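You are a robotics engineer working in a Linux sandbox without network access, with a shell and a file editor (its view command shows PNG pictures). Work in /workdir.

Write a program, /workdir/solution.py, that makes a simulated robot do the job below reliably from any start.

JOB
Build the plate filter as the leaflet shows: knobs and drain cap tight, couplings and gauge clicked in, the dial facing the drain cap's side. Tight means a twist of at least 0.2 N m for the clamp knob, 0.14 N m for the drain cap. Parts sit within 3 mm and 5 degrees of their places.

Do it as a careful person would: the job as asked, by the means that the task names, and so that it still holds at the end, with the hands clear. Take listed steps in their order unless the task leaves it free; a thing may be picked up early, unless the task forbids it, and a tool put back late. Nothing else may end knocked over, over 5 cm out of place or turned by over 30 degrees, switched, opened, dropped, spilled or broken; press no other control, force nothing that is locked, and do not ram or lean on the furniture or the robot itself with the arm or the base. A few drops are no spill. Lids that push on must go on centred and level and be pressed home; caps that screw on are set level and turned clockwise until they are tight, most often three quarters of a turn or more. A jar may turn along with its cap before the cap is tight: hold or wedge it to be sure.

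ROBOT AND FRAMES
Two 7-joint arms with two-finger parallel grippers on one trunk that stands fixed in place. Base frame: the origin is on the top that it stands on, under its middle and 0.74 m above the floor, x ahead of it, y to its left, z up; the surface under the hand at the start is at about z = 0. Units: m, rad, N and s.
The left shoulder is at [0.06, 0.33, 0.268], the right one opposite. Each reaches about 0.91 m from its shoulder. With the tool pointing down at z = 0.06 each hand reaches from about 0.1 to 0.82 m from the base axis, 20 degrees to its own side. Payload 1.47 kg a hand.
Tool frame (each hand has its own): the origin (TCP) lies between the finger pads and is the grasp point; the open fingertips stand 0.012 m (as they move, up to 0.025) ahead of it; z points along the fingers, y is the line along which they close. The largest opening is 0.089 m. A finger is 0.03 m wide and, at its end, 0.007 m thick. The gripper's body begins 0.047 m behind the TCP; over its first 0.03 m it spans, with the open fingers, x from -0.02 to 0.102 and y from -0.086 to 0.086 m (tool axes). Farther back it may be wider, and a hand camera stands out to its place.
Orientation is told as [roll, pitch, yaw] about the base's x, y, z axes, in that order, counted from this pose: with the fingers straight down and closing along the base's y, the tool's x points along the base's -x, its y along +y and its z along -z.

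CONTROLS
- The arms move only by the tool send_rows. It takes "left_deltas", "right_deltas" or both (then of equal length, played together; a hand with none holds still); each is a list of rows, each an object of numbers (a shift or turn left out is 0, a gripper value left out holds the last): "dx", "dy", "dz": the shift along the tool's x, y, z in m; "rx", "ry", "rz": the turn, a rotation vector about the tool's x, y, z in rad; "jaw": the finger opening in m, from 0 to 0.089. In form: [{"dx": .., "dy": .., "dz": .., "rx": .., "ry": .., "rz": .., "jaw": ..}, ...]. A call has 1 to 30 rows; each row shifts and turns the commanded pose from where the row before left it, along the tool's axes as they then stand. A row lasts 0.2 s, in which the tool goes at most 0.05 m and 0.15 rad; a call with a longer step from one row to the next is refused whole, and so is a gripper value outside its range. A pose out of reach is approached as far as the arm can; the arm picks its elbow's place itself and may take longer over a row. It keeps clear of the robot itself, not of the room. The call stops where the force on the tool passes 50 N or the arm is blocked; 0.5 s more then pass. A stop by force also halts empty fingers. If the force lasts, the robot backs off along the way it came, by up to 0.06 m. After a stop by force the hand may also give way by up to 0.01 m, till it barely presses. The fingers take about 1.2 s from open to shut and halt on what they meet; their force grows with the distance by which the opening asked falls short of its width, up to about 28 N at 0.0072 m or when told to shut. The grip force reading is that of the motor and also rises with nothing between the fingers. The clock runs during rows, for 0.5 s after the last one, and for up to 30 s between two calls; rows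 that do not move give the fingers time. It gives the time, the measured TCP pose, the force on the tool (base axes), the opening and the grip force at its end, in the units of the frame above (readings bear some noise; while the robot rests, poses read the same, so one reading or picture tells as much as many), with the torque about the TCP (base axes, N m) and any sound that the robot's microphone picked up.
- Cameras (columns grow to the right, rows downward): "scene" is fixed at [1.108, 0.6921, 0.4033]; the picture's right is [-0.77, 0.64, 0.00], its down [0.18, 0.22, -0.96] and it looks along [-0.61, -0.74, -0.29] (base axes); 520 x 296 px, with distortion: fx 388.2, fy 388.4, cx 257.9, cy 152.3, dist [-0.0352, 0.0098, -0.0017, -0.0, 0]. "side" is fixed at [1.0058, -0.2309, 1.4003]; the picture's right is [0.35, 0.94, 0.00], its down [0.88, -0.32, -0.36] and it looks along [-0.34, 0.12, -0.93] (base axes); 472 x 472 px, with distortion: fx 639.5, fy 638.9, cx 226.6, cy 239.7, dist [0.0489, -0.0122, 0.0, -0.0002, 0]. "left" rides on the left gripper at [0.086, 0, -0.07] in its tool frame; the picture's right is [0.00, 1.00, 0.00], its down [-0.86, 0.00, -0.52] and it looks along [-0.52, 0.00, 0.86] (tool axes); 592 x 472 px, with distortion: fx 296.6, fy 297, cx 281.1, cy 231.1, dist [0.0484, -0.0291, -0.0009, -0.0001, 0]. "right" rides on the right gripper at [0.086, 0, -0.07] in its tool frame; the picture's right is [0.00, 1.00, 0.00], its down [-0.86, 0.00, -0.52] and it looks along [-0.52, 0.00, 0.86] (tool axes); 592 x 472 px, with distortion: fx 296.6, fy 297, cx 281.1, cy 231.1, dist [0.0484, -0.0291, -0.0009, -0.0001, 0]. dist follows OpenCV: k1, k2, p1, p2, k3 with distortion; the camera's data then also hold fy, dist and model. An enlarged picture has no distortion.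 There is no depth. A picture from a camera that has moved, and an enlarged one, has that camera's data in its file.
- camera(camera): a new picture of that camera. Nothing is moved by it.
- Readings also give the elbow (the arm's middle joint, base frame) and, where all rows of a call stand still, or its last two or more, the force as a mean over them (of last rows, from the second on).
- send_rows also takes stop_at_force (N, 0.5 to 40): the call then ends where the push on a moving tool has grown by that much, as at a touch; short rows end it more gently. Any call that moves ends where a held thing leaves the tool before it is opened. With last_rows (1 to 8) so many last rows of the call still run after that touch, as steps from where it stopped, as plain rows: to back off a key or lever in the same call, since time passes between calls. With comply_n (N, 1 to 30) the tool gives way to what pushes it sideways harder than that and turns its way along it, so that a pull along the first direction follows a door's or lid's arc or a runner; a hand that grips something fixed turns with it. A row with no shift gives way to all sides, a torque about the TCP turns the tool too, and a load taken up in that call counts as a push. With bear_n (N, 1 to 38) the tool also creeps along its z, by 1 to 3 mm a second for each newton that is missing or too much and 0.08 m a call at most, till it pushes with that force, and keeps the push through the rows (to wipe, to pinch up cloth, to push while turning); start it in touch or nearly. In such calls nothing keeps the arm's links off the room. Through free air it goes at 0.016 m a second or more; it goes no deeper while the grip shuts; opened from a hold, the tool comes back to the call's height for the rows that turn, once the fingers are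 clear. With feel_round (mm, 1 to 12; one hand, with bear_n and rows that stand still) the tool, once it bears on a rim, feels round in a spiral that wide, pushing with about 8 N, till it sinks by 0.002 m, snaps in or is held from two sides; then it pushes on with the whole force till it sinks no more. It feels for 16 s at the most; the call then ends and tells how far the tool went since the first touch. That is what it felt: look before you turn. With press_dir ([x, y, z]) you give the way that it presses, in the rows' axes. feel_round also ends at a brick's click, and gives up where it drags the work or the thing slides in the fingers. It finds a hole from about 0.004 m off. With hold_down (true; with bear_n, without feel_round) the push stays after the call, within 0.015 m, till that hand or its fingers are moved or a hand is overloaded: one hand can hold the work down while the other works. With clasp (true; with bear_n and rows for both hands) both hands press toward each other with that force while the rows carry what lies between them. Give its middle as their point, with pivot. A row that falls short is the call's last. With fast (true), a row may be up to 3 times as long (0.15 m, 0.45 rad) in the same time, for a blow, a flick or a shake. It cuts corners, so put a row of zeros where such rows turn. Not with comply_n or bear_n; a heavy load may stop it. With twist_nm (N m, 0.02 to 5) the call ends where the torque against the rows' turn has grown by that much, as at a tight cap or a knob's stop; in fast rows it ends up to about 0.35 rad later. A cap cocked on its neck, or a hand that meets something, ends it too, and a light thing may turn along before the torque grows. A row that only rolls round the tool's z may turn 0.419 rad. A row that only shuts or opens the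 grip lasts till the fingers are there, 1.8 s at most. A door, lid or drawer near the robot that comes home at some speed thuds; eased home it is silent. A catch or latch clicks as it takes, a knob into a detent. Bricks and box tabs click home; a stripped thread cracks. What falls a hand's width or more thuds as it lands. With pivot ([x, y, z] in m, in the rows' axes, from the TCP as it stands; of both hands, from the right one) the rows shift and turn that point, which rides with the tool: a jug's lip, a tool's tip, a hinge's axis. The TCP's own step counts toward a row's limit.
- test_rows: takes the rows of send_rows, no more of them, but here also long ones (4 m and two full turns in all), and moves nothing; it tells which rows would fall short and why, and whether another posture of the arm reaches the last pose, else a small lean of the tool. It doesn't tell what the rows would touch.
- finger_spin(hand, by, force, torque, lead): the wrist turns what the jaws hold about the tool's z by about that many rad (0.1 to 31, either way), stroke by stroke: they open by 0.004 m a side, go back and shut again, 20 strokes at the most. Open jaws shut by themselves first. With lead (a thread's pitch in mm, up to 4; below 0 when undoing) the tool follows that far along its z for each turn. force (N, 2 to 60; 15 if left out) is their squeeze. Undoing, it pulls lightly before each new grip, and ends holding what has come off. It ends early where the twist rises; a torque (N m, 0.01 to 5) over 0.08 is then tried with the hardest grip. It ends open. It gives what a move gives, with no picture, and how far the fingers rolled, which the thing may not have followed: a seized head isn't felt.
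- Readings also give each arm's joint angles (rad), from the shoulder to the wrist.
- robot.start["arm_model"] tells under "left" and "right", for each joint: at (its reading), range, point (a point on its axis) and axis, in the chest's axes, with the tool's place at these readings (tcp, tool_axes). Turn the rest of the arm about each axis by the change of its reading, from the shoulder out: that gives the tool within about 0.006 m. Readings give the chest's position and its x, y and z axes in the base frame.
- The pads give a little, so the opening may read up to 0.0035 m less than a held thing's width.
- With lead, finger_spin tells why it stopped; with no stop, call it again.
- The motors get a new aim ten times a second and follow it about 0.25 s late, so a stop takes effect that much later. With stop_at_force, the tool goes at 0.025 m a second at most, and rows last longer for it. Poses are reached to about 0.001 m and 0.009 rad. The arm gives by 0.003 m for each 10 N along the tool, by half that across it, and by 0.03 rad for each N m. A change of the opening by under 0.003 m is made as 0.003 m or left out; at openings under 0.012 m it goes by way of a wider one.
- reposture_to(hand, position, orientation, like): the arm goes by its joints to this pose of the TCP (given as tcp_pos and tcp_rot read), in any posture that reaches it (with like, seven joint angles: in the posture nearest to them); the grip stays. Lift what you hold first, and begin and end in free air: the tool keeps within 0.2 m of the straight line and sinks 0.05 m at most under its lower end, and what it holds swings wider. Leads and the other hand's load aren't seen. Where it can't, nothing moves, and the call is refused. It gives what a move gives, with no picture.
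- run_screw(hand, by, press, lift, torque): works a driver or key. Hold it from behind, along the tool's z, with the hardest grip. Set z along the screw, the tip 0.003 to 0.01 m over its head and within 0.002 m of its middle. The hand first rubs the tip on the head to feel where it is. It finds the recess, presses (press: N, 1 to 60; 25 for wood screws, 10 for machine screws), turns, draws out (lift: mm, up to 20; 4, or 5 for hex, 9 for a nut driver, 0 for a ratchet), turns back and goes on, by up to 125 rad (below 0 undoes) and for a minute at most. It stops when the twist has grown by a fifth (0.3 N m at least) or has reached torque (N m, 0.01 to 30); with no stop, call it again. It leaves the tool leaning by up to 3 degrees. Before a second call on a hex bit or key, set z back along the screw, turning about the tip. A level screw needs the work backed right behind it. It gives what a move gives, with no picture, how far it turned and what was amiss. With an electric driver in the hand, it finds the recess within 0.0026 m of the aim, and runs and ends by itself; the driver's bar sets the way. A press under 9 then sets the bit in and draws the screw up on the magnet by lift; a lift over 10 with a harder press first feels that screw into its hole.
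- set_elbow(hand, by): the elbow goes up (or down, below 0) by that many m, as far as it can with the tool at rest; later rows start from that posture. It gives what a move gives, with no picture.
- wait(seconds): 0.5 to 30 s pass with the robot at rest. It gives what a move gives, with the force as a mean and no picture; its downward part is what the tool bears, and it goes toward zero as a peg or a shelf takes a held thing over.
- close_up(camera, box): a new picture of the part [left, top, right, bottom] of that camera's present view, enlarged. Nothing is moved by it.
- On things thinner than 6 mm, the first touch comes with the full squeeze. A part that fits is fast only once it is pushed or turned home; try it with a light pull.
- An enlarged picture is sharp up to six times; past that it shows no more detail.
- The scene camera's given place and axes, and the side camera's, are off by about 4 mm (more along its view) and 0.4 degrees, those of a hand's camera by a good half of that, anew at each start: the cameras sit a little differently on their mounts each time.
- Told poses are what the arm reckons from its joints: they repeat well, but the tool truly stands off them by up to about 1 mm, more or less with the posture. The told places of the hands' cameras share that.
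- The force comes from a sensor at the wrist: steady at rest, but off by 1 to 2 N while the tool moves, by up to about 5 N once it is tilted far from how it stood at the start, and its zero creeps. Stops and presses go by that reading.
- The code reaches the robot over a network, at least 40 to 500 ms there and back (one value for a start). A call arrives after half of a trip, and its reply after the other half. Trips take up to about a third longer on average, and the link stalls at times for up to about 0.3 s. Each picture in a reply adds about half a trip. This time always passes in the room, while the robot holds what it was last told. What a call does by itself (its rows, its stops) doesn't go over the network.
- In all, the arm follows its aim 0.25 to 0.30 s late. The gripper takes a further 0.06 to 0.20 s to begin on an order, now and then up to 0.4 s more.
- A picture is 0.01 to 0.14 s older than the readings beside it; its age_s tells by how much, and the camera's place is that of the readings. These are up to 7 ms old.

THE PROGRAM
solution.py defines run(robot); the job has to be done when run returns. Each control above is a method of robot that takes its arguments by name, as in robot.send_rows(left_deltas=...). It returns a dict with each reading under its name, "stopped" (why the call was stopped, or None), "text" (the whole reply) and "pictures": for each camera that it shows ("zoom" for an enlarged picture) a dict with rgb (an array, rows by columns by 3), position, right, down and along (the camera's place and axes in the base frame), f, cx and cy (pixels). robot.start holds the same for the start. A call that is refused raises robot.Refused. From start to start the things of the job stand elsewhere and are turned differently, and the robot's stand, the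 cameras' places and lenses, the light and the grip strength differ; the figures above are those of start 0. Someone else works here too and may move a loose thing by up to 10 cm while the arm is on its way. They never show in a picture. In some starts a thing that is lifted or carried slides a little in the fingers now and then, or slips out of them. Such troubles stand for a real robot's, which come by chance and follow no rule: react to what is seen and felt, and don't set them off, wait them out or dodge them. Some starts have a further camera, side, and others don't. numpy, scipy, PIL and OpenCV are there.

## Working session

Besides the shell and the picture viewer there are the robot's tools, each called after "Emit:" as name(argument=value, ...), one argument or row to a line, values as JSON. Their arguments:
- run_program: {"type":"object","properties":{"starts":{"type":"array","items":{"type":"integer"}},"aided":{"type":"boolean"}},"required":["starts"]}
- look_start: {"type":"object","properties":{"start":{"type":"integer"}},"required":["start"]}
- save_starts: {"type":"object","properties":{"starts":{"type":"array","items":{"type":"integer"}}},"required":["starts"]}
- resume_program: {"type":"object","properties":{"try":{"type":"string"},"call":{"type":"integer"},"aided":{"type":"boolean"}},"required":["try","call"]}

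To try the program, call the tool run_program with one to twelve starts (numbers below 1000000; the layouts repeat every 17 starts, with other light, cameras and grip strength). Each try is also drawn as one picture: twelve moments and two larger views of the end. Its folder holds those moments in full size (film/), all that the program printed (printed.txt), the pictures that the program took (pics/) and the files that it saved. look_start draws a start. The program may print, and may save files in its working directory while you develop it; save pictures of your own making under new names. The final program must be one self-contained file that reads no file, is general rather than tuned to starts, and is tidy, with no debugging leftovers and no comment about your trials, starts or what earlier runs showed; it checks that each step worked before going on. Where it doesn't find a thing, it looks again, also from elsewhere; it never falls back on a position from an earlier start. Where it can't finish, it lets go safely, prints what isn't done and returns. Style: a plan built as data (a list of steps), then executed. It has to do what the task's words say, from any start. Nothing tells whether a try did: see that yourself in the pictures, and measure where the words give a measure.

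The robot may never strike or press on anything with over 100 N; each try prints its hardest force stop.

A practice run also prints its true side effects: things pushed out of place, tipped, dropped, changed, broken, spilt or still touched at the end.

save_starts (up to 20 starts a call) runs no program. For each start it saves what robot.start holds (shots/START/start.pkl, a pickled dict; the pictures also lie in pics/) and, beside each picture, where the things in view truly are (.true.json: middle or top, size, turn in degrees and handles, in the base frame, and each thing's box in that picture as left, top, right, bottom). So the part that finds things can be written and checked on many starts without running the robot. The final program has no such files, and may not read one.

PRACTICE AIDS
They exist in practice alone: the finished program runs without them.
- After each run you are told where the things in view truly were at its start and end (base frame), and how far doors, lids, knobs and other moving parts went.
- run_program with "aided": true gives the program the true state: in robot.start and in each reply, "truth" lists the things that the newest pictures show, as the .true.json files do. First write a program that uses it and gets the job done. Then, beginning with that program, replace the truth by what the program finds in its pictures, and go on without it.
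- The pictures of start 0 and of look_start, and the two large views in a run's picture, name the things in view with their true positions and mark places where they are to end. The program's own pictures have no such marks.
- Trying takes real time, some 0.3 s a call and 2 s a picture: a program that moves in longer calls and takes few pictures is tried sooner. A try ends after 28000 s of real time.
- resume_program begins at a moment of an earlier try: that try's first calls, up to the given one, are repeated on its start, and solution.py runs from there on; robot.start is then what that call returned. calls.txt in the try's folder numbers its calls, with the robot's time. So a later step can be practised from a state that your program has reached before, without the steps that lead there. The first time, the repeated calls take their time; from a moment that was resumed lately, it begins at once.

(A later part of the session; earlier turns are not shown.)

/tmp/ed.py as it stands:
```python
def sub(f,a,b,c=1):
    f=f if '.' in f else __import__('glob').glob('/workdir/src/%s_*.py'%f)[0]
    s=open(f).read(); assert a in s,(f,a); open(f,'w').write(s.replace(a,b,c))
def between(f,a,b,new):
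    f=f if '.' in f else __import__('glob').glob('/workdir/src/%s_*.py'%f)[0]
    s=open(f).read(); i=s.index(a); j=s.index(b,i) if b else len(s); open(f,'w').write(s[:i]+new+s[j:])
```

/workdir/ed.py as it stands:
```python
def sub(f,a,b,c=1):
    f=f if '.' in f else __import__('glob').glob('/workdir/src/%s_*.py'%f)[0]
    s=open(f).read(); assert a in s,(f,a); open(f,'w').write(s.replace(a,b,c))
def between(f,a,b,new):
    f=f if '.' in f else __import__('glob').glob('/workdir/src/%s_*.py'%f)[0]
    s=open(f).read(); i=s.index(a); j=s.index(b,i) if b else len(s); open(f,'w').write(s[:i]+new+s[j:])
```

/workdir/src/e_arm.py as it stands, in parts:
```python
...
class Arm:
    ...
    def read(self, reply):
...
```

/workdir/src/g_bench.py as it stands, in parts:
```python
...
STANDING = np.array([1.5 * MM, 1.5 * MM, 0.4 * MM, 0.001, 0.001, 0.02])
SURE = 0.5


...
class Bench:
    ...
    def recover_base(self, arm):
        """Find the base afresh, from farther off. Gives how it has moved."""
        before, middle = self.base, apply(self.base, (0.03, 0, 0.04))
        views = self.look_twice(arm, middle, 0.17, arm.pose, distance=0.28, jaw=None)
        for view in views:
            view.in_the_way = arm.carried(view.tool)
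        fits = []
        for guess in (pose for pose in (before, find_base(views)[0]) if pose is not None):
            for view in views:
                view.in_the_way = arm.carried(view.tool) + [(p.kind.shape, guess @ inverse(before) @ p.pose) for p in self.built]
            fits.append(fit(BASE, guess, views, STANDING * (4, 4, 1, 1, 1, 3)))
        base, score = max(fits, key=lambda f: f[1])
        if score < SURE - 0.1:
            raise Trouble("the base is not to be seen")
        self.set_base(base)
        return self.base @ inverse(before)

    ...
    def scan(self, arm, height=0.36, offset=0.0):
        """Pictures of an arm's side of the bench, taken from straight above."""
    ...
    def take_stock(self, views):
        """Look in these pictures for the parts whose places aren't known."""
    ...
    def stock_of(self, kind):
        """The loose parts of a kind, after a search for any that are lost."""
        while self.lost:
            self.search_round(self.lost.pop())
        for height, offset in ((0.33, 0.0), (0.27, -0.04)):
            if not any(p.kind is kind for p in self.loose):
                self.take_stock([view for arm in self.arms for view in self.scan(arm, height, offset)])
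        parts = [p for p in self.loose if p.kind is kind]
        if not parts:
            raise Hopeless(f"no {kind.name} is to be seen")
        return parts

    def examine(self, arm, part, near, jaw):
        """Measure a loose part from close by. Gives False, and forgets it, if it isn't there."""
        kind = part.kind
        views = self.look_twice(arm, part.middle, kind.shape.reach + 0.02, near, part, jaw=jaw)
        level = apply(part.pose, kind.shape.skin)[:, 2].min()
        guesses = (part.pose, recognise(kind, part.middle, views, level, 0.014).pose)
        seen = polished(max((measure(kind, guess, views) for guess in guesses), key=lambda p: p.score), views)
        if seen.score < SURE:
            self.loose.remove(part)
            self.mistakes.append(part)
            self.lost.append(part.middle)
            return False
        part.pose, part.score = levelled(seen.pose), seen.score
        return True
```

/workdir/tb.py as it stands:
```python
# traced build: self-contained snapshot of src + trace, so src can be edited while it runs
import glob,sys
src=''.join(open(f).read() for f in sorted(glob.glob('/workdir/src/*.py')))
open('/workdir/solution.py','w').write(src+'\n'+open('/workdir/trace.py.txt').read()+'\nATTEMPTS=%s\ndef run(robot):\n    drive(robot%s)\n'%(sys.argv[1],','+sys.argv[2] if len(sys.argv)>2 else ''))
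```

```bash
cd /workdir && cat src/d_search.py
```

```text
# ---------------------------------------------------------------- searching pictures

MAT_COLOUR = np.array([113.0, 145.0, 125.0])
PALETTE = (     # name, log(red / green), log(blue / green), green; with the mat brought to its own colour
    ("green", -0.25, -0.15, 145), ("green", -0.38, -0.2, 100), ("green", -0.32, -0.18, 55), ("green", -0.2, -0.12, 185),
    ("orange", 0.46, -0.68, 138), ("orange", 0.62, -1.0, 90), ("brown", 0.25, -0.35, 131),
    ("yellow", 0.12, -0.8, 190), ("yellow", 0.17, -1.2, 110), ("yellow", 0.1, -0.9, 70),
    ("red", 0.75, -0.05, 80), ("red", 1.2, 0.0, 40), ("blue", -0.4, 0.45, 110), ("blue", -0.7, 0.8, 55),
    ("white", 0, -0.04, 225), ("steel", 0, 0, 135), ("grey", 0, 0.02, 82), ("black", -0.03, 0, 40),
)
COLOUR_NAMES = np.array([entry[0] for entry in PALETTE])


def colour_features(rgb):
    log = np.log(np.asarray(rgb, np.float32) + 2)
    return np.stack([log[..., 0] - log[..., 1], log[..., 2] - log[..., 1], 0.3 * log[..., 1]], axis=-1)


def balanced(view):
    """The picture with its camera's colour cast taken out, and its own exposure if the mat shows in it."""
    rgb = cv2.GaussianBlur(view.rgb.astype(np.float32), (0, 0), 1.0) * view.gains
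    sample = rgb[::4, ::4].reshape(-1, 3)
    mat = np.linalg.norm((colour_features(sample) - colour_features(MAT_COLOUR))[:, :2], axis=1) < 0.07
    return rgb * (MAT_COLOUR[1] / np.percentile(sample[mat, 1], 60) if mat.mean() > 0.04 else 1)


def shade_mask(view):
    """Small spots that are much darker than a dark ground, as round a black thing on the bench top."""
    grey = cv2.GaussianBlur(view.rgb.mean(axis=2).astype(np.float32), (0, 0), 1.5)
    size = int(0.012 * view.f / view.eye[2]) | 1
    ground = cv2.morphologyEx(grey, cv2.MORPH_CLOSE, np.ones((size, size)))
    spots = ((grey < 0.72 * ground) & (colour_mask(view, DARK) > 0)).astype(np.uint8)
    return cv2.morphologyEx(spots, cv2.MORPH_CLOSE, np.ones((size, size)))


def colour_mask(view, names):
    if names == ("shade",):
        return shade_mask(view)
    if view.labels is None:
        centres = np.array([(r, b, 0.3 * np.log(g + 2)) for _, r, b, g in PALETTE], np.float32)
        view.labels = np.argmax(colour_features(balanced(view)) @ centres.T - 0.5 * np.sum(centres ** 2, axis=1), axis=-1)
    return np.isin(COLOUR_NAMES, names)[view.labels].astype(np.uint8)


def mat_gains(views, base):
    """Channel gains that bring the mat, as one camera sees it, to its own colour."""
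    grid = np.array(list(itertools.product(range(MAT[0] + 9, MAT[1], 12), range(MAT[2] + 9, MAT[3], 12), [0])))
    points = apply(base, grid * MM)
    colours = np.vstack([v.sample(v.rgb, v.project(points)[0][None])[0][v.shows(points)] for v in views]).astype(float)
    green = colours[:, 1] > 0.54 * (colours[:, 0] + colours[:, 2])
    return (MAT_COLOUR / np.median(colours[green] if green.sum() > 50 else colours, axis=0)).astype(np.float32)


def patches(view, names, areas, height):
    """Where the patches of these colours lie, if their area (mm^2) suits."""
    mask = cv2.morphologyEx(colour_mask(view, names), cv2.MORPH_CLOSE, np.ones((3, 3)))
    _, _, stats, centres = cv2.connectedComponentsWithStats(mask)
    places = view.on_level(centres[1:], height)
    rays = places - view.eye
    depth = rays @ view.camera[:3, 2]
    area = stats[1:, cv2.CC_STAT_AREA] * (depth / view.f / MM) ** 2 * depth / np.abs(rays[:, 2])
    return places[(area > areas[0]) & (area < areas[1]) & view.shows(places)]


def edge_maps(view):
    """For eight directions: how clearly an edge runs across that direction near each pixel."""
    if view.maps is None:
        gx, gy = (cv2.Sobel(view.tones, cv2.CV_32F, *d, scale=1 / 8) for d in ((1, 0), (0, 1)))
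        energy = [np.sum((gx * np.cos(a) + gy * np.sin(a)) ** 2, axis=2, dtype=np.float32) for a in np.arange(8) * np.pi / 8]
        spread = max(0.8, 0.8 * MM * view.f / (view.eye[2] - 0.02))
        maps = [np.maximum(energy[k] - 3 * energy[k - 4], 0) for k in range(8)]
        view.maps = np.array([cv2.GaussianBlur(m / (m + 0.25 ** 2), (0, 0), spread) for m in maps])
    return view.maps


def sweep(shape, pose, views, shifts):
    """Score a shape at many shifts of a pose. Gives the best score and its pose."""
    total, count = np.zeros(len(shifts)), 0
    middle = apply(pose, shape.middle)
    for view in views:
        eye = apply(inverse(pose), view.eye)
        points, tangents = (a[::2] for a in shape.edges_from(eye))
        keep = ~shape.hides(points, eye)
        pixels = view.project(apply(pose, points[keep]))[0]
        along = view.project(apply(pose, points[keep] + 1e-4 * tangents[keep]))[0] - pixels
        direction = np.round(np.arctan2(-along[:, 0], along[:, 1]) / (np.pi / 8)).astype(int) % 8
        moves = view.project(middle + shifts)[0] - view.project(middle)[0]
        maps = edge_maps(view)
        u, v = (np.clip(np.rint(pixels[:, k] + moves[:, k, None]).astype(np.int32), 0, maps.shape[2 - k] - 1) for k in (0, 1))
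        total += maps[direction, v, u].sum(axis=1)
        count += len(pixels)
    best = np.argmax(total)
    return total[best] / max(count, 1), shifted(pose, shifts[best])


def shift_grid(reach, heights, step=2 * MM):
    run = np.arange(-reach, reach + step / 2, step)
    return np.array(list(itertools.product(run, run, heights)))


def rests(kind):
    """The ways that a kind of part can lie on a level top, as rotations."""
    upright, lying, over = np.eye(3), turn(Y * np.pi / 2), turn(Y * np.pi)
    leaning = turn(Y * np.radians(76))
    ways = {"plate": [(upright, 24, np.pi)], "head": [(upright, 24, np.pi)], "pad": [(upright, 1, 0)],
            "knob": [(upright, 4, np.pi / 3), (leaning @ turn(Z * np.pi / 6), 18, 2 * np.pi), (over, 4, np.pi / 3)],
            "cap": [(upright, 1, 0), (lying, 9, np.pi)],
            "coupling": [(lying, 24, 2 * np.pi)], "gauge": [(lying, 30, 2 * np.pi)]}[kind.family]
    return [turn(Z * yaw) @ R for R, count, whole in ways for yaw in spread(count, whole)]


def resting(kind, R, place, level):
    """The pose of a part that is turned by R and rests on a level, its coloured stretch over place."""
    _, foot, top = kind.painted
    pose = frame(R, place - R @ Z * (foot + top) / 2 * MM)
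    return shifted(pose, Z * (level - apply(pose, kind.shape.skin)[:, 2].min()))


def colour_share(kind, pose, views, colours=None, stretch=None):
    """How much of a stretch of the part's axis has the colours in the pictures."""
    radius, foot, top = stretch or kind.painted
    ring = circle(radius)[::2]
    points = apply(pose, np.array([(x, y, h) for x, y in ring for h in (foot, top)]) * MM)
    shares = []
    for view in views:
        if view.shows(points).mean() > 0.6:
            area = np.zeros(view.rgb.shape[:2], np.uint8)
            cv2.fillConvexPoly(area, cv2.convexHull(np.rint(view.project(points)[0]).astype(np.int32)), 1)
            shares.append(colour_mask(view, colours or kind.colours)[area > 0].mean())
    return float(np.mean(shares)) if shares else 0.0


def right_way_round(kind, pose, views):
    """The gauge's outline is the same from the front and the back: tell them by the face that shows."""
    if kind.family != "gauge":
        return pose
    dial, votes = pose @ SIDEWAYS, 0.0
    for view in views:
        facing = unit(view.eye - dial[:3, 3]) @ dial[:3, 2]
        face = shifted(dial, dial[:3, 2] * np.sign(facing) * 9 * MM)
        if abs(facing) > 0.4 and view.shows(face[None, :3, 3]).all():
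            votes += facing * (colour_share(kind, face, [view], LIGHT, (13, -0.5, 0.5)) - 0.5)
    return spun(pose, np.pi) if votes < 0 else pose


LOOSE = np.array([5 * MM] * 3 + [0.15, 0.15, 0.2])


def measure(kind, guess, views, scales=COARSE, slack=LOOSE):
    """A Part fitted to the pictures from a guess at its pose, scored by its edges and its colour."""
    pose, score = fit(kind.shape, guess, views, slack, scales)
    colour_hidden = kind.family == "gauge" and abs(pose[2, 2]) > 0.8
    share = 1.0 if colour_hidden else colour_share(kind, pose, views) / 0.6
    return Part(kind, right_way_round(kind, pose, views), score * min(1.0, share))


def polished(part, views):
    """The best fit close about a part's pose: a shadow or a highlight may have drawn the first one aside."""
    for _ in range(2):
        about = frame(p=part.middle)
        jolts = [frame(p=Z * side * 3 * MM) for side in (-1, 1)]
        jolts += [spun(about, side * 0.13) @ inverse(about) for side in (-1, 1) if part.kind.family != "pad"]
        best = max((measure(part.kind, jolt @ part.pose, views, FINE) for jolt in jolts), key=lambda p: p.score)
        if best.score < part.score + 0.02:
            break
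        part = best
    return part


def levelled(pose):
    """A pose that is upright but for the error of measuring, made quite upright."""
    return frame(swing(pose[:3, 2], Z) @ pose[:3, :3], pose[:3, 3]) if angle_between(pose[:3, 2], Z) < 0.035 else pose


def recognise(kind, place, views, level, reach):
    """The best fit of a kind of part about a place, as a Part."""
    views = [v for v in views if v.shows(place + 0.012 * np.array([X, Y, -X, -Y])).sum() >= 3]
    views = sorted(views, key=lambda v: np.linalg.norm(v.project(place)[0] - np.array(v.rgb.shape[1::-1]) / 2))[:3]
    if not views:
        return Part(kind, frame(p=place))
    shifts = shift_grid(reach, np.array([-8, -2, 3, 8]) * MM if len(views) > 1 else [0])
    guesses = sorted((sweep(kind.shape, resting(kind, R, place, level), views, shifts) for R in rests(kind)), key=lambda g: -g[0])
    part = max((measure(kind, guess, views, COARSE[1:4]) for _, guess in guesses[:4]), key=lambda p: p.score)
    return polished(part, views) if 0.35 < part.score < 0.7 else part


def overlap(a, b):
    """Whether two parts would take up the same room."""
    return any(p.kind.shape.distance(apply(inverse(p.pose), q.middle)) < 5 * MM for p, q in ((a, b), (b, a)))


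def find_parts(views, kinds, base, leaflet, known=(), least=0.42):
    """Search the pictures for loose parts of these kinds, best first, leaving out what is known."""
    level, found = base[2, 3], []
    for kind in kinds:
        places = [p for names in kind.cues for v in views for p in patches(v, names, kind.blob, level + 0.012)]
        tried = []
        for place in places:
            x, y, _ = apply(inverse(base), place) / MM
            off_bench = not (MAT[0] - 150 < x < MAT[1] + 55 and MAT[2] - 70 < y < MAT[3] + 80)
            behind = leaflet is not None and np.all(np.abs(apply(inverse(leaflet), place)[:2] + (0.2, 0)) < (0.2, 0.215))
            on_port = kind.family == "coupling" and np.hypot(x - PORT_X, abs(y) - PORT_SPAN) < 16
            if off_bench or behind or on_port or any(flat_distance(place, p) < 0.008 for p in tried):
                continue
            if any(p.score > 0.6 and p.kind.shape.distance(apply(inverse(p.pose), place)) < 2 * MM
                   for p in (*known, *found) if kind.family != "head" or p.kind.family != "plate" or p in known):
                continue
            tried.append(place)
            on_base = BASE.distance(np.array([x, y, 10]) * MM) < 0
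            part = recognise(kind, place, views, level + on_base * BASE_TOP * MM, 0.02 if kind.family in ("head", "knob") else 0.012)
            if part.score > least and BASE.distance(apply(inverse(base), part.middle)) > 2 * MM:
                found.append(part)
    chosen = []
    for part in sorted(found, key=lambda p: -p.score):
        if not any(overlap(part, other) for other in (*known, *chosen)):
            chosen.append(part)
    return chosen


def find_base(views):
    """The base's pose and its score, from a red and a blue patch that lie as far apart as its ports."""
    best = (None, 0.0)
    height = (MAT_THICKNESS + PORT_TOP - 5) * MM
    for view in views:
        for red, blue in itertools.product(*(patches(view, (name,), (80, 1100), height) for name in ("red", "blue"))):
            if abs(np.linalg.norm(blue - red) - 2 * PORT_SPAN * MM) < 0.012:
                R = axes_from(Z, blue - red)
                guess = frame(R, (red + blue) / 2 - R @ (PORT_X, 0, PORT_TOP - 5) * MM)
                trial = fit(BASE, guess, [view], np.array([5 * MM, 5 * MM, 2 * MM, 0.003, 0.003, 0.05]), COARSE[:3])
                best = max(best, trial, key=lambda t: t[1])
    return best


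def find_leaflet(views, base):
    """The place of the leaflet's lower edge: light within the board's border, dark outside it. None if unseen."""
    along, up = np.linspace(-200, 200, 17), np.array([15, 40, 70, 100])
    within = [(0, y, 7) for y in along] + [(0, side * 204, h) for side in (-1, 1) for h in up]
    within = apply(LEAFLET_LEAN, np.array(within) * MM)
    around = np.array([(7, y, 0) for y in along] + [(x, side * 217, 0) for side in (-1, 1) for x in (0, -8, -16, -24)]) * MM
    points, signs = np.vstack([within, around]), np.repeat([1.0, -1.0], len(within))
    shifts = np.array(list(itertools.product(np.arange(-330, -125, 4), np.arange(-200, 201, 8), [-MAT_THICKNESS]))) * MM
    light = [cv2.morphologyEx(colour_mask(v, LIGHT), cv2.MORPH_CLOSE, np.ones((7, 7))) for v in views]
    best = (None, 0.45)
    for yaw in np.radians(np.arange(-24, 25, 1.5)):
        world = apply(base, (points @ turn(Z * yaw).T)[None] + shifts[:, None])
        votes, looks = np.zeros(world.shape[:2]), np.zeros(world.shape[:2])
        for view, mask in zip(views, light):
            u, v = np.rint(view.project(world)[0]).astype(int).transpose(2, 0, 1)
            seen = (u >= 0) & (u < mask.shape[1]) & (v >= 0) & (v < mask.shape[0])
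            votes[seen] += mask[v[seen], u[seen]] - 0.5
            looks += seen
        score = np.mean(2 * signs * votes / np.maximum(looks, 1), axis=1)
        if score.max() > best[1]:
            best = (base @ frame(turn(Z * yaw), shifts[np.argmax(score)]), score.max())
    return best[0]
```

```bash
cd /workdir && ls runs/033_start14/fits runs/033_start14/pics | head -80; cat mont.py; grep -E "examine|polished|sight|check_|settled|PUSH|TROUBLE|leant" runs/033_start2/dbg.txt runs/033_start9/dbg.txt | cut -c1-220
```

```text
runs/033_start14/fits:
0030_calibrate_78.jpg
0076_calibrate_75.jpg
0130_examinered_coupling_49.jpg

runs/033_start14/pics:
000_left.json
000_left.png
000_right.json
000_right.png
000_scene.json
000_scene.png
000_side.json
000_side.png
007_zoom.json
007_zoom.png
008_zoom.json
008_zoom.png
009_zoom.json
009_zoom.png
018_zoom.json
018_zoom.png
022_zoom.json
022_zoom.png
025_zoom.json
025_zoom.png
029_zoom.json
029_zoom.png
032_zoom.json
032_zoom.png
035_zoom.json
035_zoom.png
039_zoom.json
039_zoom.png
040_zoom.json
040_zoom.png
043_zoom.json
043_zoom.png
044_zoom.json
044_zoom.png
049_zoom.json
049_zoom.png
050_zoom.json
050_zoom.png
066_zoom.json
066_zoom.png
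070_zoom.json
070_zoom.png
073_zoom.json
073_zoom.png
076_zoom.json
076_zoom.png
080_zoom.json
080_zoom.png
083_zoom.json
083_zoom.png
087_zoom.json
087_zoom.png
089_zoom.json
089_zoom.png
093_zoom.json
093_zoom.png
094_zoom.json
094_zoom.png
097_zoom.json
097_zoom.png
098_zoom.json
098_zoom.png
101_zoom.json
101_zoom.png
102_zoom.json
102_zoom.png
106_zoom.json
106_zoom.png
107_zoom.json
107_zoom.png
111_zoom.json
111_zoom.png
112_zoom.json
112_zoom.png
import sys,glob
from PIL import Image
def mont(files,out,cols=3,scale=1.0):
    ims=[Image.open(f).convert('RGB') for f in files]
    w=int(max(i.size[0] for i in ims)*scale);h=int(max(i.size[1] for i in ims)*scale)
    W=Image.new('RGB',(w*cols,h*((len(ims)+cols-1)//cols)))
    for k,i in enumerate(ims):
        if scale!=1: i=i.resize((int(i.size[0]*scale),int(i.size[1]*scale)),Image.LANCZOS)
        W.paste(i,((k%cols)*w,(k//cols)*h))
    W.save(out)
if __name__=='__main__':
    mont(sys.argv[4:],sys.argv[1],int(sys.argv[2]),float(sys.argv[3]))
runs/033_start2/dbg.txt:  96   121  142 examine red coupling 0.63 (387.4 100.1 19.1|t90.4 y-260.9) d [4.6 1.2 1.1] nv 2
runs/033_start2/dbg.txt:  96   121  142 examine red coupling 0.64 (387.3 100.1 19.2|t90.4 y-261.0) d [-0.   0.   0.2] nv 2
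runs/033_start2/dbg.txt:  96   121  142 polished red coupling 0.64 (387.3 100.1 19.2|t90.4 y-261.0) cpu0.2
runs/033_start2/dbg.txt: 106   137  164 check_load 0.76 (517.1 -43.4 50.9|t0.7 y-59.9) d [-0.2 -0.   0.2] rot [-0.5 -0.2 -0. ]
runs/033_start2/dbg.txt: 107   137  165 check_base 0.76 (450.6 19.0 7.9|t0.1 y0.1) d [-0.  -0.3 -0.1] rot [ 0.  -0.1  0.1]
runs/033_start2/dbg.txt: 113   141  173 settled [-0.42  0.12 -0.16] 0.0042 q3 -0.30
runs/033_start2/dbg.txt: 121   162  211 sight red coupling 0.61 (516.2 -41.9 36.3|t1.3 y-61.2) d [0.2 0.5 0.3] nv 1
runs/033_start2/dbg.txt: 128   173  220 check_base 0.66 (451.0 19.0 7.6|t0.0 y0.0) d [ 0.3 -0.  -0.4] rot [-0.  -0.  -0.1]
runs/033_start2/dbg.txt: 143   190  246 PUSH (True, np.float64(-0.002287910749542335))
runs/033_start2/dbg.txt: 159   214  265 examine blue coupling 0.69 (410.9 238.6 19.4|t90.6 y-264.7) d [ 3.8 -0.   0.7] nv 2
runs/033_start2/dbg.txt: 159   214  265 examine blue coupling 0.69 (410.9 238.6 19.4|t90.5 y-264.7) d [-0.   0.   0.1] nv 2
runs/033_start2/dbg.txt: 159   214  266 polished blue coupling 0.69 (410.9 238.6 19.4|t90.6 y-264.7) cpu0.2
runs/033_start2/dbg.txt: 167   230  283 check_load 0.80 (517.4 80.5 52.5|t0.3 y80.2) d [-0.4 -0.4  0.1] rot [ 0.2 -0.2 -0. ]
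runs/033_start2/dbg.txt: 168   230  284 check_base 0.67 (449.5 18.9 7.3|t0.1 y-0.4) d [-1.5 -0.1 -0.7] rot [ 0.  -0.1 -0.4]
runs/033_start2/dbg.txt: 174   234  292 settled [ 0.03  0.09 -0.34] 0.0056 q3 -0.06
runs/033_start2/dbg.txt: 182   253  324 sight blue coupling 0.65 (516.0 80.7 36.7|t2.1 y84.8) d [ 0.1 -0.2  0.4] nv 1
runs/033_start2/dbg.txt: 187   263  331 check_base 0.68 (449.1 18.5 7.6|t0.0 y-0.3) d [-0.4 -0.4 -0.4] rot [-0.  -0.   0.1]
runs/033_start2/dbg.txt: 199   279  356 PUSH (True, np.float64(-8.791074954234146e-05))
runs/033_start9/dbg.txt: 101   140  154 examine red coupling 0.63 (620.4 -11.1 18.9|t90.9 y53.4) d [ 0.3  0.7 -1.3] nv 2
runs/033_start9/dbg.txt: 101   140  154 examine red coupling 0.63 (620.4 -11.1 18.9|t91.0 y53.4) d [-0.   0.   0.1] nv 2
runs/033_start9/dbg.txt: 101   140  155 polished red coupling 0.63 (620.4 -11.1 18.9|t91.0 y53.4) cpu0.2
runs/033_start9/dbg.txt: 114   163  184 check_load 0.80 (565.8 -143.6 52.9|t0.2 y79.6) d [-0.6 -0.4  0.1] rot [-0.3  0.   0. ]
runs/033_start9/dbg.txt: 115   163  185 check_base 0.72 (499.9 -80.2 7.3|t0.0 y-0.1) d [-0.5  1.  -0.7] rot [ 0.  -0.   0.1]
runs/033_start9/dbg.txt: 121   168  196 settled [ 0.03  0.36 -0.23] 0.0100 q3 0.14
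runs/033_start9/dbg.txt: 130   191  232 sight red coupling 0.67 (565.7 -142.6 35.8|t2.4 y77.7) d [-0.2 -1.   0.6] nv 1
runs/033_start9/dbg.txt: 137   202  240 check_base 0.71 (500.2 -80.6 7.6|t0.0 y-0.3) d [ 0.3 -0.4 -0.4] rot [ 0.  -0.  -0.2]
runs/033_start9/dbg.txt: 149   218  263 PUSH (True, np.float64(-0.0006879107495423309))
runs/033_start9/dbg.txt: 159   234  277 examine blue coupling 0.65 (732.6 -1.0 7.9|t81.5 y-185.5) d [-0.4  0.8 -1.8] nv 2
runs/033_start9/dbg.txt: 159   234  277 examine blue coupling 0.66 (732.6 -1.2 8.1|t81.5 y-187.9) d [ 0. -0.  0.] nv 2
runs/033_start9/dbg.txt: 159   234  277 polished blue coupling 0.66 (732.6 -1.2 8.1|t81.5 y-187.9) cpu0.2
runs/033_start9/dbg.txt: 170   253  294 check_load 0.70 (565.7 -20.1 52.9|t0.5 y-60.1) d [ 0.  -0.9  0.3] rot [-0.3 -0.3  0. ]
runs/033_start9/dbg.txt: 171   253  295 check_base 0.68 (500.0 -81.2 7.5|t0.1 y-0.3) d [-0.1 -0.6 -0.5] rot [-0.  0. -0.]
runs/033_start9/dbg.txt: 177   258  306 settled [ 0.11 -0.65  0.12] 0.0078 q3 0.01
runs/033_start9/dbg.txt: 186   286  356 sight blue coupling 0.77 (566.9 -19.7 35.5|t2.9 y-61.0) d [ 0.6 -0.6  0.7] nv 1
runs/033_start9/dbg.txt: 189   291  359 check_base 0.76 (500.2 -81.3 7.1|t0.0 y-0.1) d [ 0.2 -0.1 -0.9] rot [-0.  -0.   0.2]
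runs/033_start9/dbg.txt: 203   309  387 PUSH (True, np.float64(-0.0009879107495423395))
```

```bash
cd /workdir && cat src/c_fit.py
```

```text
# ---------------------------------------------------------------- fitting shapes to pictures

def fingertip(opening):
    """How far the fingertips stand ahead of the TCP at this opening."""
    return float(np.sqrt(0.0547 ** 2 - (opening / 2 - 0.0095) ** 2)) - 0.0294


def finger_boxes(opening):
    """The fingers and their links as (middle, half size) in the tool frame."""
    tip, w = fingertip(opening), opening / 2
    spans = [((-0.015, w, tip - 0.04), (0.015, w + 0.007, tip)),
             ((-0.009, w, tip - 0.04), (0.009, w + 0.013, tip - 0.007)),
             ((-0.014, w, -0.05), (0.014, w + 0.02, tip - 0.035)),
             ((-0.007, w, -0.08), (0.007, w + 0.046, tip - 0.05))]
    return [((np.add(lo, hi) / 2) * (1, side, 1), np.subtract(hi, lo) / 2) for lo, hi in spans for side in (-1, 1)]


def camera_pose(picture):
    axes = np.column_stack([picture["right"], picture["down"], picture["along"]])
    return frame(Rotation.from_matrix(axes).as_matrix(), picture["position"])


class View:
    """An undistorted picture of a hand camera, with the hand's pose and opening when it was taken."""

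    def __init__(self, picture, mount_error, tool, opening, gains=1.0):
        self.rgb = np.asarray(picture["rgb"])
        self.f, self.centre = picture["f"], np.array([picture["cx"], picture["cy"]])
        self.told = camera_pose(picture)
        self.camera = self.told @ mount_error
        self.tool, self.opening = tool, opening
        self.tones = cv2.GaussianBlur(np.sqrt(self.rgb.astype(np.float32) + 4), (0, 0), 0.9)
        self.in_the_way, self.gains, self.labels, self.maps = [], gains, None, None

    @property
    def eye(self):
        return self.camera[:3, 3]

    def project(self, points):
        q = apply(inverse(self.camera), points)
        depth = np.maximum(q[..., 2], 1e-3)
        return self.f * q[..., :2] / depth[..., None] + self.centre, depth

    def on_level(self, pixels, height):
        """Where the rays of these pixels meet a level plane."""
        q = (np.asarray(pixels, float) - self.centre) / self.f
        rays = np.concatenate([q, np.ones_like(q[..., :1])], axis=-1) @ self.camera[:3, :3].T
        return self.eye + rays * ((height - self.eye[2]) / np.minimum(rays[..., 2:], -1e-3))

    def shows(self, points):
        """Which points lie in the picture, hidden neither by a finger nor by a known thing."""
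        pixels, _ = self.project(points)
        seen = np.all((pixels > 3) & (pixels < np.array(self.rgb.shape[1::-1]) - 4), axis=1)
        to_tool = inverse(self.tool)
        eye = apply(to_tool, self.eye)
        rays = apply(to_tool, points) - eye + 1e-9
        for middle, half in finger_boxes(self.opening + 2 * MM):
            half = half + (MM, 0, MM)
            a, b = (middle - half - eye) / rays, (middle + half - eye) / rays
            near, far = np.minimum(a, b).max(axis=1), np.maximum(a, b).min(axis=1)
            seen &= ~((near < far) & (near < 1))
        for shape, pose in self.in_the_way:
            q, e = apply(inverse(pose), points), apply(inverse(pose), self.eye)
            way = unit(e - q)
            nearest = np.maximum(np.sum((shape.middle - q) * way, axis=1), 0)
            close = seen & (np.linalg.norm(q + way * nearest[:, None] - shape.middle, axis=1) < shape.reach)
            steps = np.maximum(nearest[close, None] + np.arange(-shape.reach, shape.reach, 4 * MM), 2.5 * MM)
            seen[close] = np.all(shape.distance(q[close, None] + way[close, None] * steps[..., None]) > 0.3 * MM, axis=1)
        return seen

    def sample(self, image, pixels):
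        pixels = pixels.astype(np.float32)
        return cv2.remap(image, pixels[..., 0], pixels[..., 1], cv2.INTER_LINEAR, borderMode=cv2.BORDER_REPLICATE)


class EdgeMatch:
    """A shape's visible edge points in one view, each with the picture's edges found across it."""

    PEAKS = 5

    def __init__(self, shape, pose, view, reach):
        self.view = view
        eye = apply(inverse(pose), view.eye)
        points, tangents = shape.edges_from(eye)
        keep = view.shows(apply(pose, points))
        keep[keep] = ~shape.hides(points[keep], eye)
        self.points = points[keep]
        self.count = len(self.points)
        if not self.count:
            return
        pixels, depth = view.project(apply(pose, self.points))
        along = unit(view.project(apply(pose, self.points + 1e-4 * tangents[keep]))[0] - pixels)
        self.normals = along[:, ::-1] * (1, -1)
        self.pixel_size = depth / view.f
        half = int(np.clip(reach / np.median(self.pixel_size), 5, 70))
        across = pixels[:, None] + np.arange(-half, half + 1)[None, :, None] * self.normals[:, None]
        profile = sum(view.sample(view.tones, across + k * along[:, None]) for k in (-2, -1, 0, 1, 2)) / 5
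        slope = np.linalg.norm(profile[:, 2:] - profile[:, :-2], axis=2) / 2
        a, b, c = slope[:, :-2], slope[:, 1:-1], slope[:, 2:]
        peaks = np.where((b >= a) & (b > c), b, 0)
        best = np.argsort(-peaks, axis=1)[:, :self.PEAKS]
        a, b, c, peaks = (np.take_along_axis(m, best, 1) for m in (a, b, c, peaks))
        offsets = best + 2 - half + np.clip((a - c) / np.minimum(2 * (a - 2 * b + c), -1e-6), -0.5, 0.5)
        self.found = np.sum(pixels * self.normals, axis=1)[:, None] + offsets
        self.strength = peaks ** 2 / (peaks ** 2 + 0.25 ** 2) * (0.6 + 0.4 * peaks / (peaks.max(1, keepdims=True) + 1e-6))

    def pull(self, pose, scale):
        """Per point: how far off the picture's edge is (m), how sure that is, and the way it is measured."""
        world = apply(pose, self.points)
        pixels, _ = self.view.project(world)
        gaps = (self.found - np.sum(pixels * self.normals, axis=1)[:, None]) * self.pixel_size[:, None]
        scale = np.maximum(scale, 0.8 * self.pixel_size)[:, None]
        votes = self.strength * np.exp(-0.5 * (gaps / scale) ** 2)
        total = votes.sum(axis=1)
        slant = -np.sum(self.normals * (pixels - self.view.centre), axis=1) / self.view.f
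        way = np.column_stack([self.normals, slant]) @ self.view.camera[:3, :3].T
        return np.sum(votes * gaps, axis=1) / (total + 1e-9), total / (total + 0.2), votes.max(axis=1), world, way


COARSE = (3 * MM, 1.6 * MM, 0.8 * MM, 0.4 * MM, 0.25 * MM)
FINE = COARSE[1:]


def fit(shape, pose, views, slack, scales=COARSE, axes=np.eye(3), calibrate=False):
    """Move a shape's pose till its edges lie on those of the pictures. Gives the pose and a score, 0 to 1.

    slack holds how far the first guess may be off: three shifts and three turns along the axes given.
    With calibrate, the views' common camera mounting is corrected as well.
    """
    slack = np.concatenate([slack, [4 * MM] * 3, [0.008] * 3] if calibrate else [slack])
    basis = np.kron(np.eye(len(slack) // 3), axes)
    prior, gone, score = basis @ np.diag(slack ** -2.0) @ basis.T, np.zeros(len(slack)), 0.0
    for scale in np.maximum(scales, shape.rough):
        matches = [m for m in (EdgeMatch(shape, pose, v, 3 * scale) for v in views) if m.count]
        if sum(m.count for m in matches) < 15:
            return pose, 0.0
        for _ in range(5):
            middle = apply(pose, shape.middle)
            normal, push, support = prior, -prior @ gone, []
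            for m in matches:
                gap, weight, vote, world, way = m.pull(pose, scale)
                J = [way, np.cross(world - middle, way)]
                if calibrate:
                    camera = m.view.camera[:3, :3]
                    J += [-way @ camera, -np.cross(world - m.view.eye, way) @ camera]
                J = np.hstack(J)
                weight = weight / (2.5 * scale) ** 2
                normal = normal + J.T @ (J * weight[:, None])
                push = push + J.T @ (gap * weight)
                support.append(vote)
            step = np.linalg.solve(normal, push)
            gone += step
            R = turn(step[3:6])
            pose = frame(R, middle + step[:3] - R @ middle) @ pose
            if calibrate:
                for view in views:
                    view.camera = view.camera @ frame(turn(step[9:]), step[6:9])
            score = float(np.concatenate(support).mean())
    return pose, score
```

View /workdir/runs/033_start14/fits/0130_examinered_coupling_49.jpg

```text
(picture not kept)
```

```bash
cd /workdir && python - <<'EOF'
from ed import *
sub('g',"""        if seen.score < SURE:
            self.loose.remove(part)""","""        if seen.score < LIKELY:
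            self.loose.remove(part)""")
sub('g',"SURE = 0.5\n","SURE, LIKELY = 0.5, 0.38      # scores of a fit\n")
sub('g',"""                self.take_stock([view for arm in self.arms for view in self.scan(arm, height, offset)])
""","""                self.take_stock([view for arm in self.arms for view in self.scan(arm, height, offset)])
                self.mistakes.clear()
""")
import glob,re
for f in glob.glob('src/*.py'):
    s=open(f).read(); t=s.replace('SURE - 0.1','LIKELY')
    if t!=s: open(f,'w').write(t)
EOF
grep -n "SURE\|LIKELY" src/*.py | cut -c1-170; python tb.py 4
```

```text
src/g_bench.py:7:SURE, LIKELY = 0.5, 0.38      # scores of a fit
src/g_bench.py:131:            if score > SURE:
src/g_bench.py:148:        if score < LIKELY:
src/g_bench.py:173:        if score < SURE:
src/g_bench.py:247:        if seen.score < LIKELY:
src/i_carry.py:51:    for shift, pivot in itertools.product((0, 4 * MM, -4 * MM), (0, 0.2, -0.2)) if best[1] < SURE + 0.08 else ():
src/i_carry.py:56:    if best[1] > LIKELY:
src/i_carry.py:67:    if score < LIKELY:
src/i_carry.py:145:        return seen.score > LIKELY and across < 5 * MM and height < SHORT["gauge"] + 2 * MM and tilt < 0.3
src/i_carry.py:146:    return seen.score > LIKELY and across < 3.2 * MM and abs(height) < 2.4 * MM and tilt < 0.05 + 0.07 * (seen.kind.family == "cap")
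src/i_carry.py:158:    if seen.score > SURE:
src/i_carry.py:171:        if seen.score > SURE + 0.1 and seen.pose[2, 3] > pose[2, 3] - 2.4 * MM:
src/j_fasten.py:59:        if seen.score > LIKELY and across < 2.5 * MM and tilt < 0.15:
```

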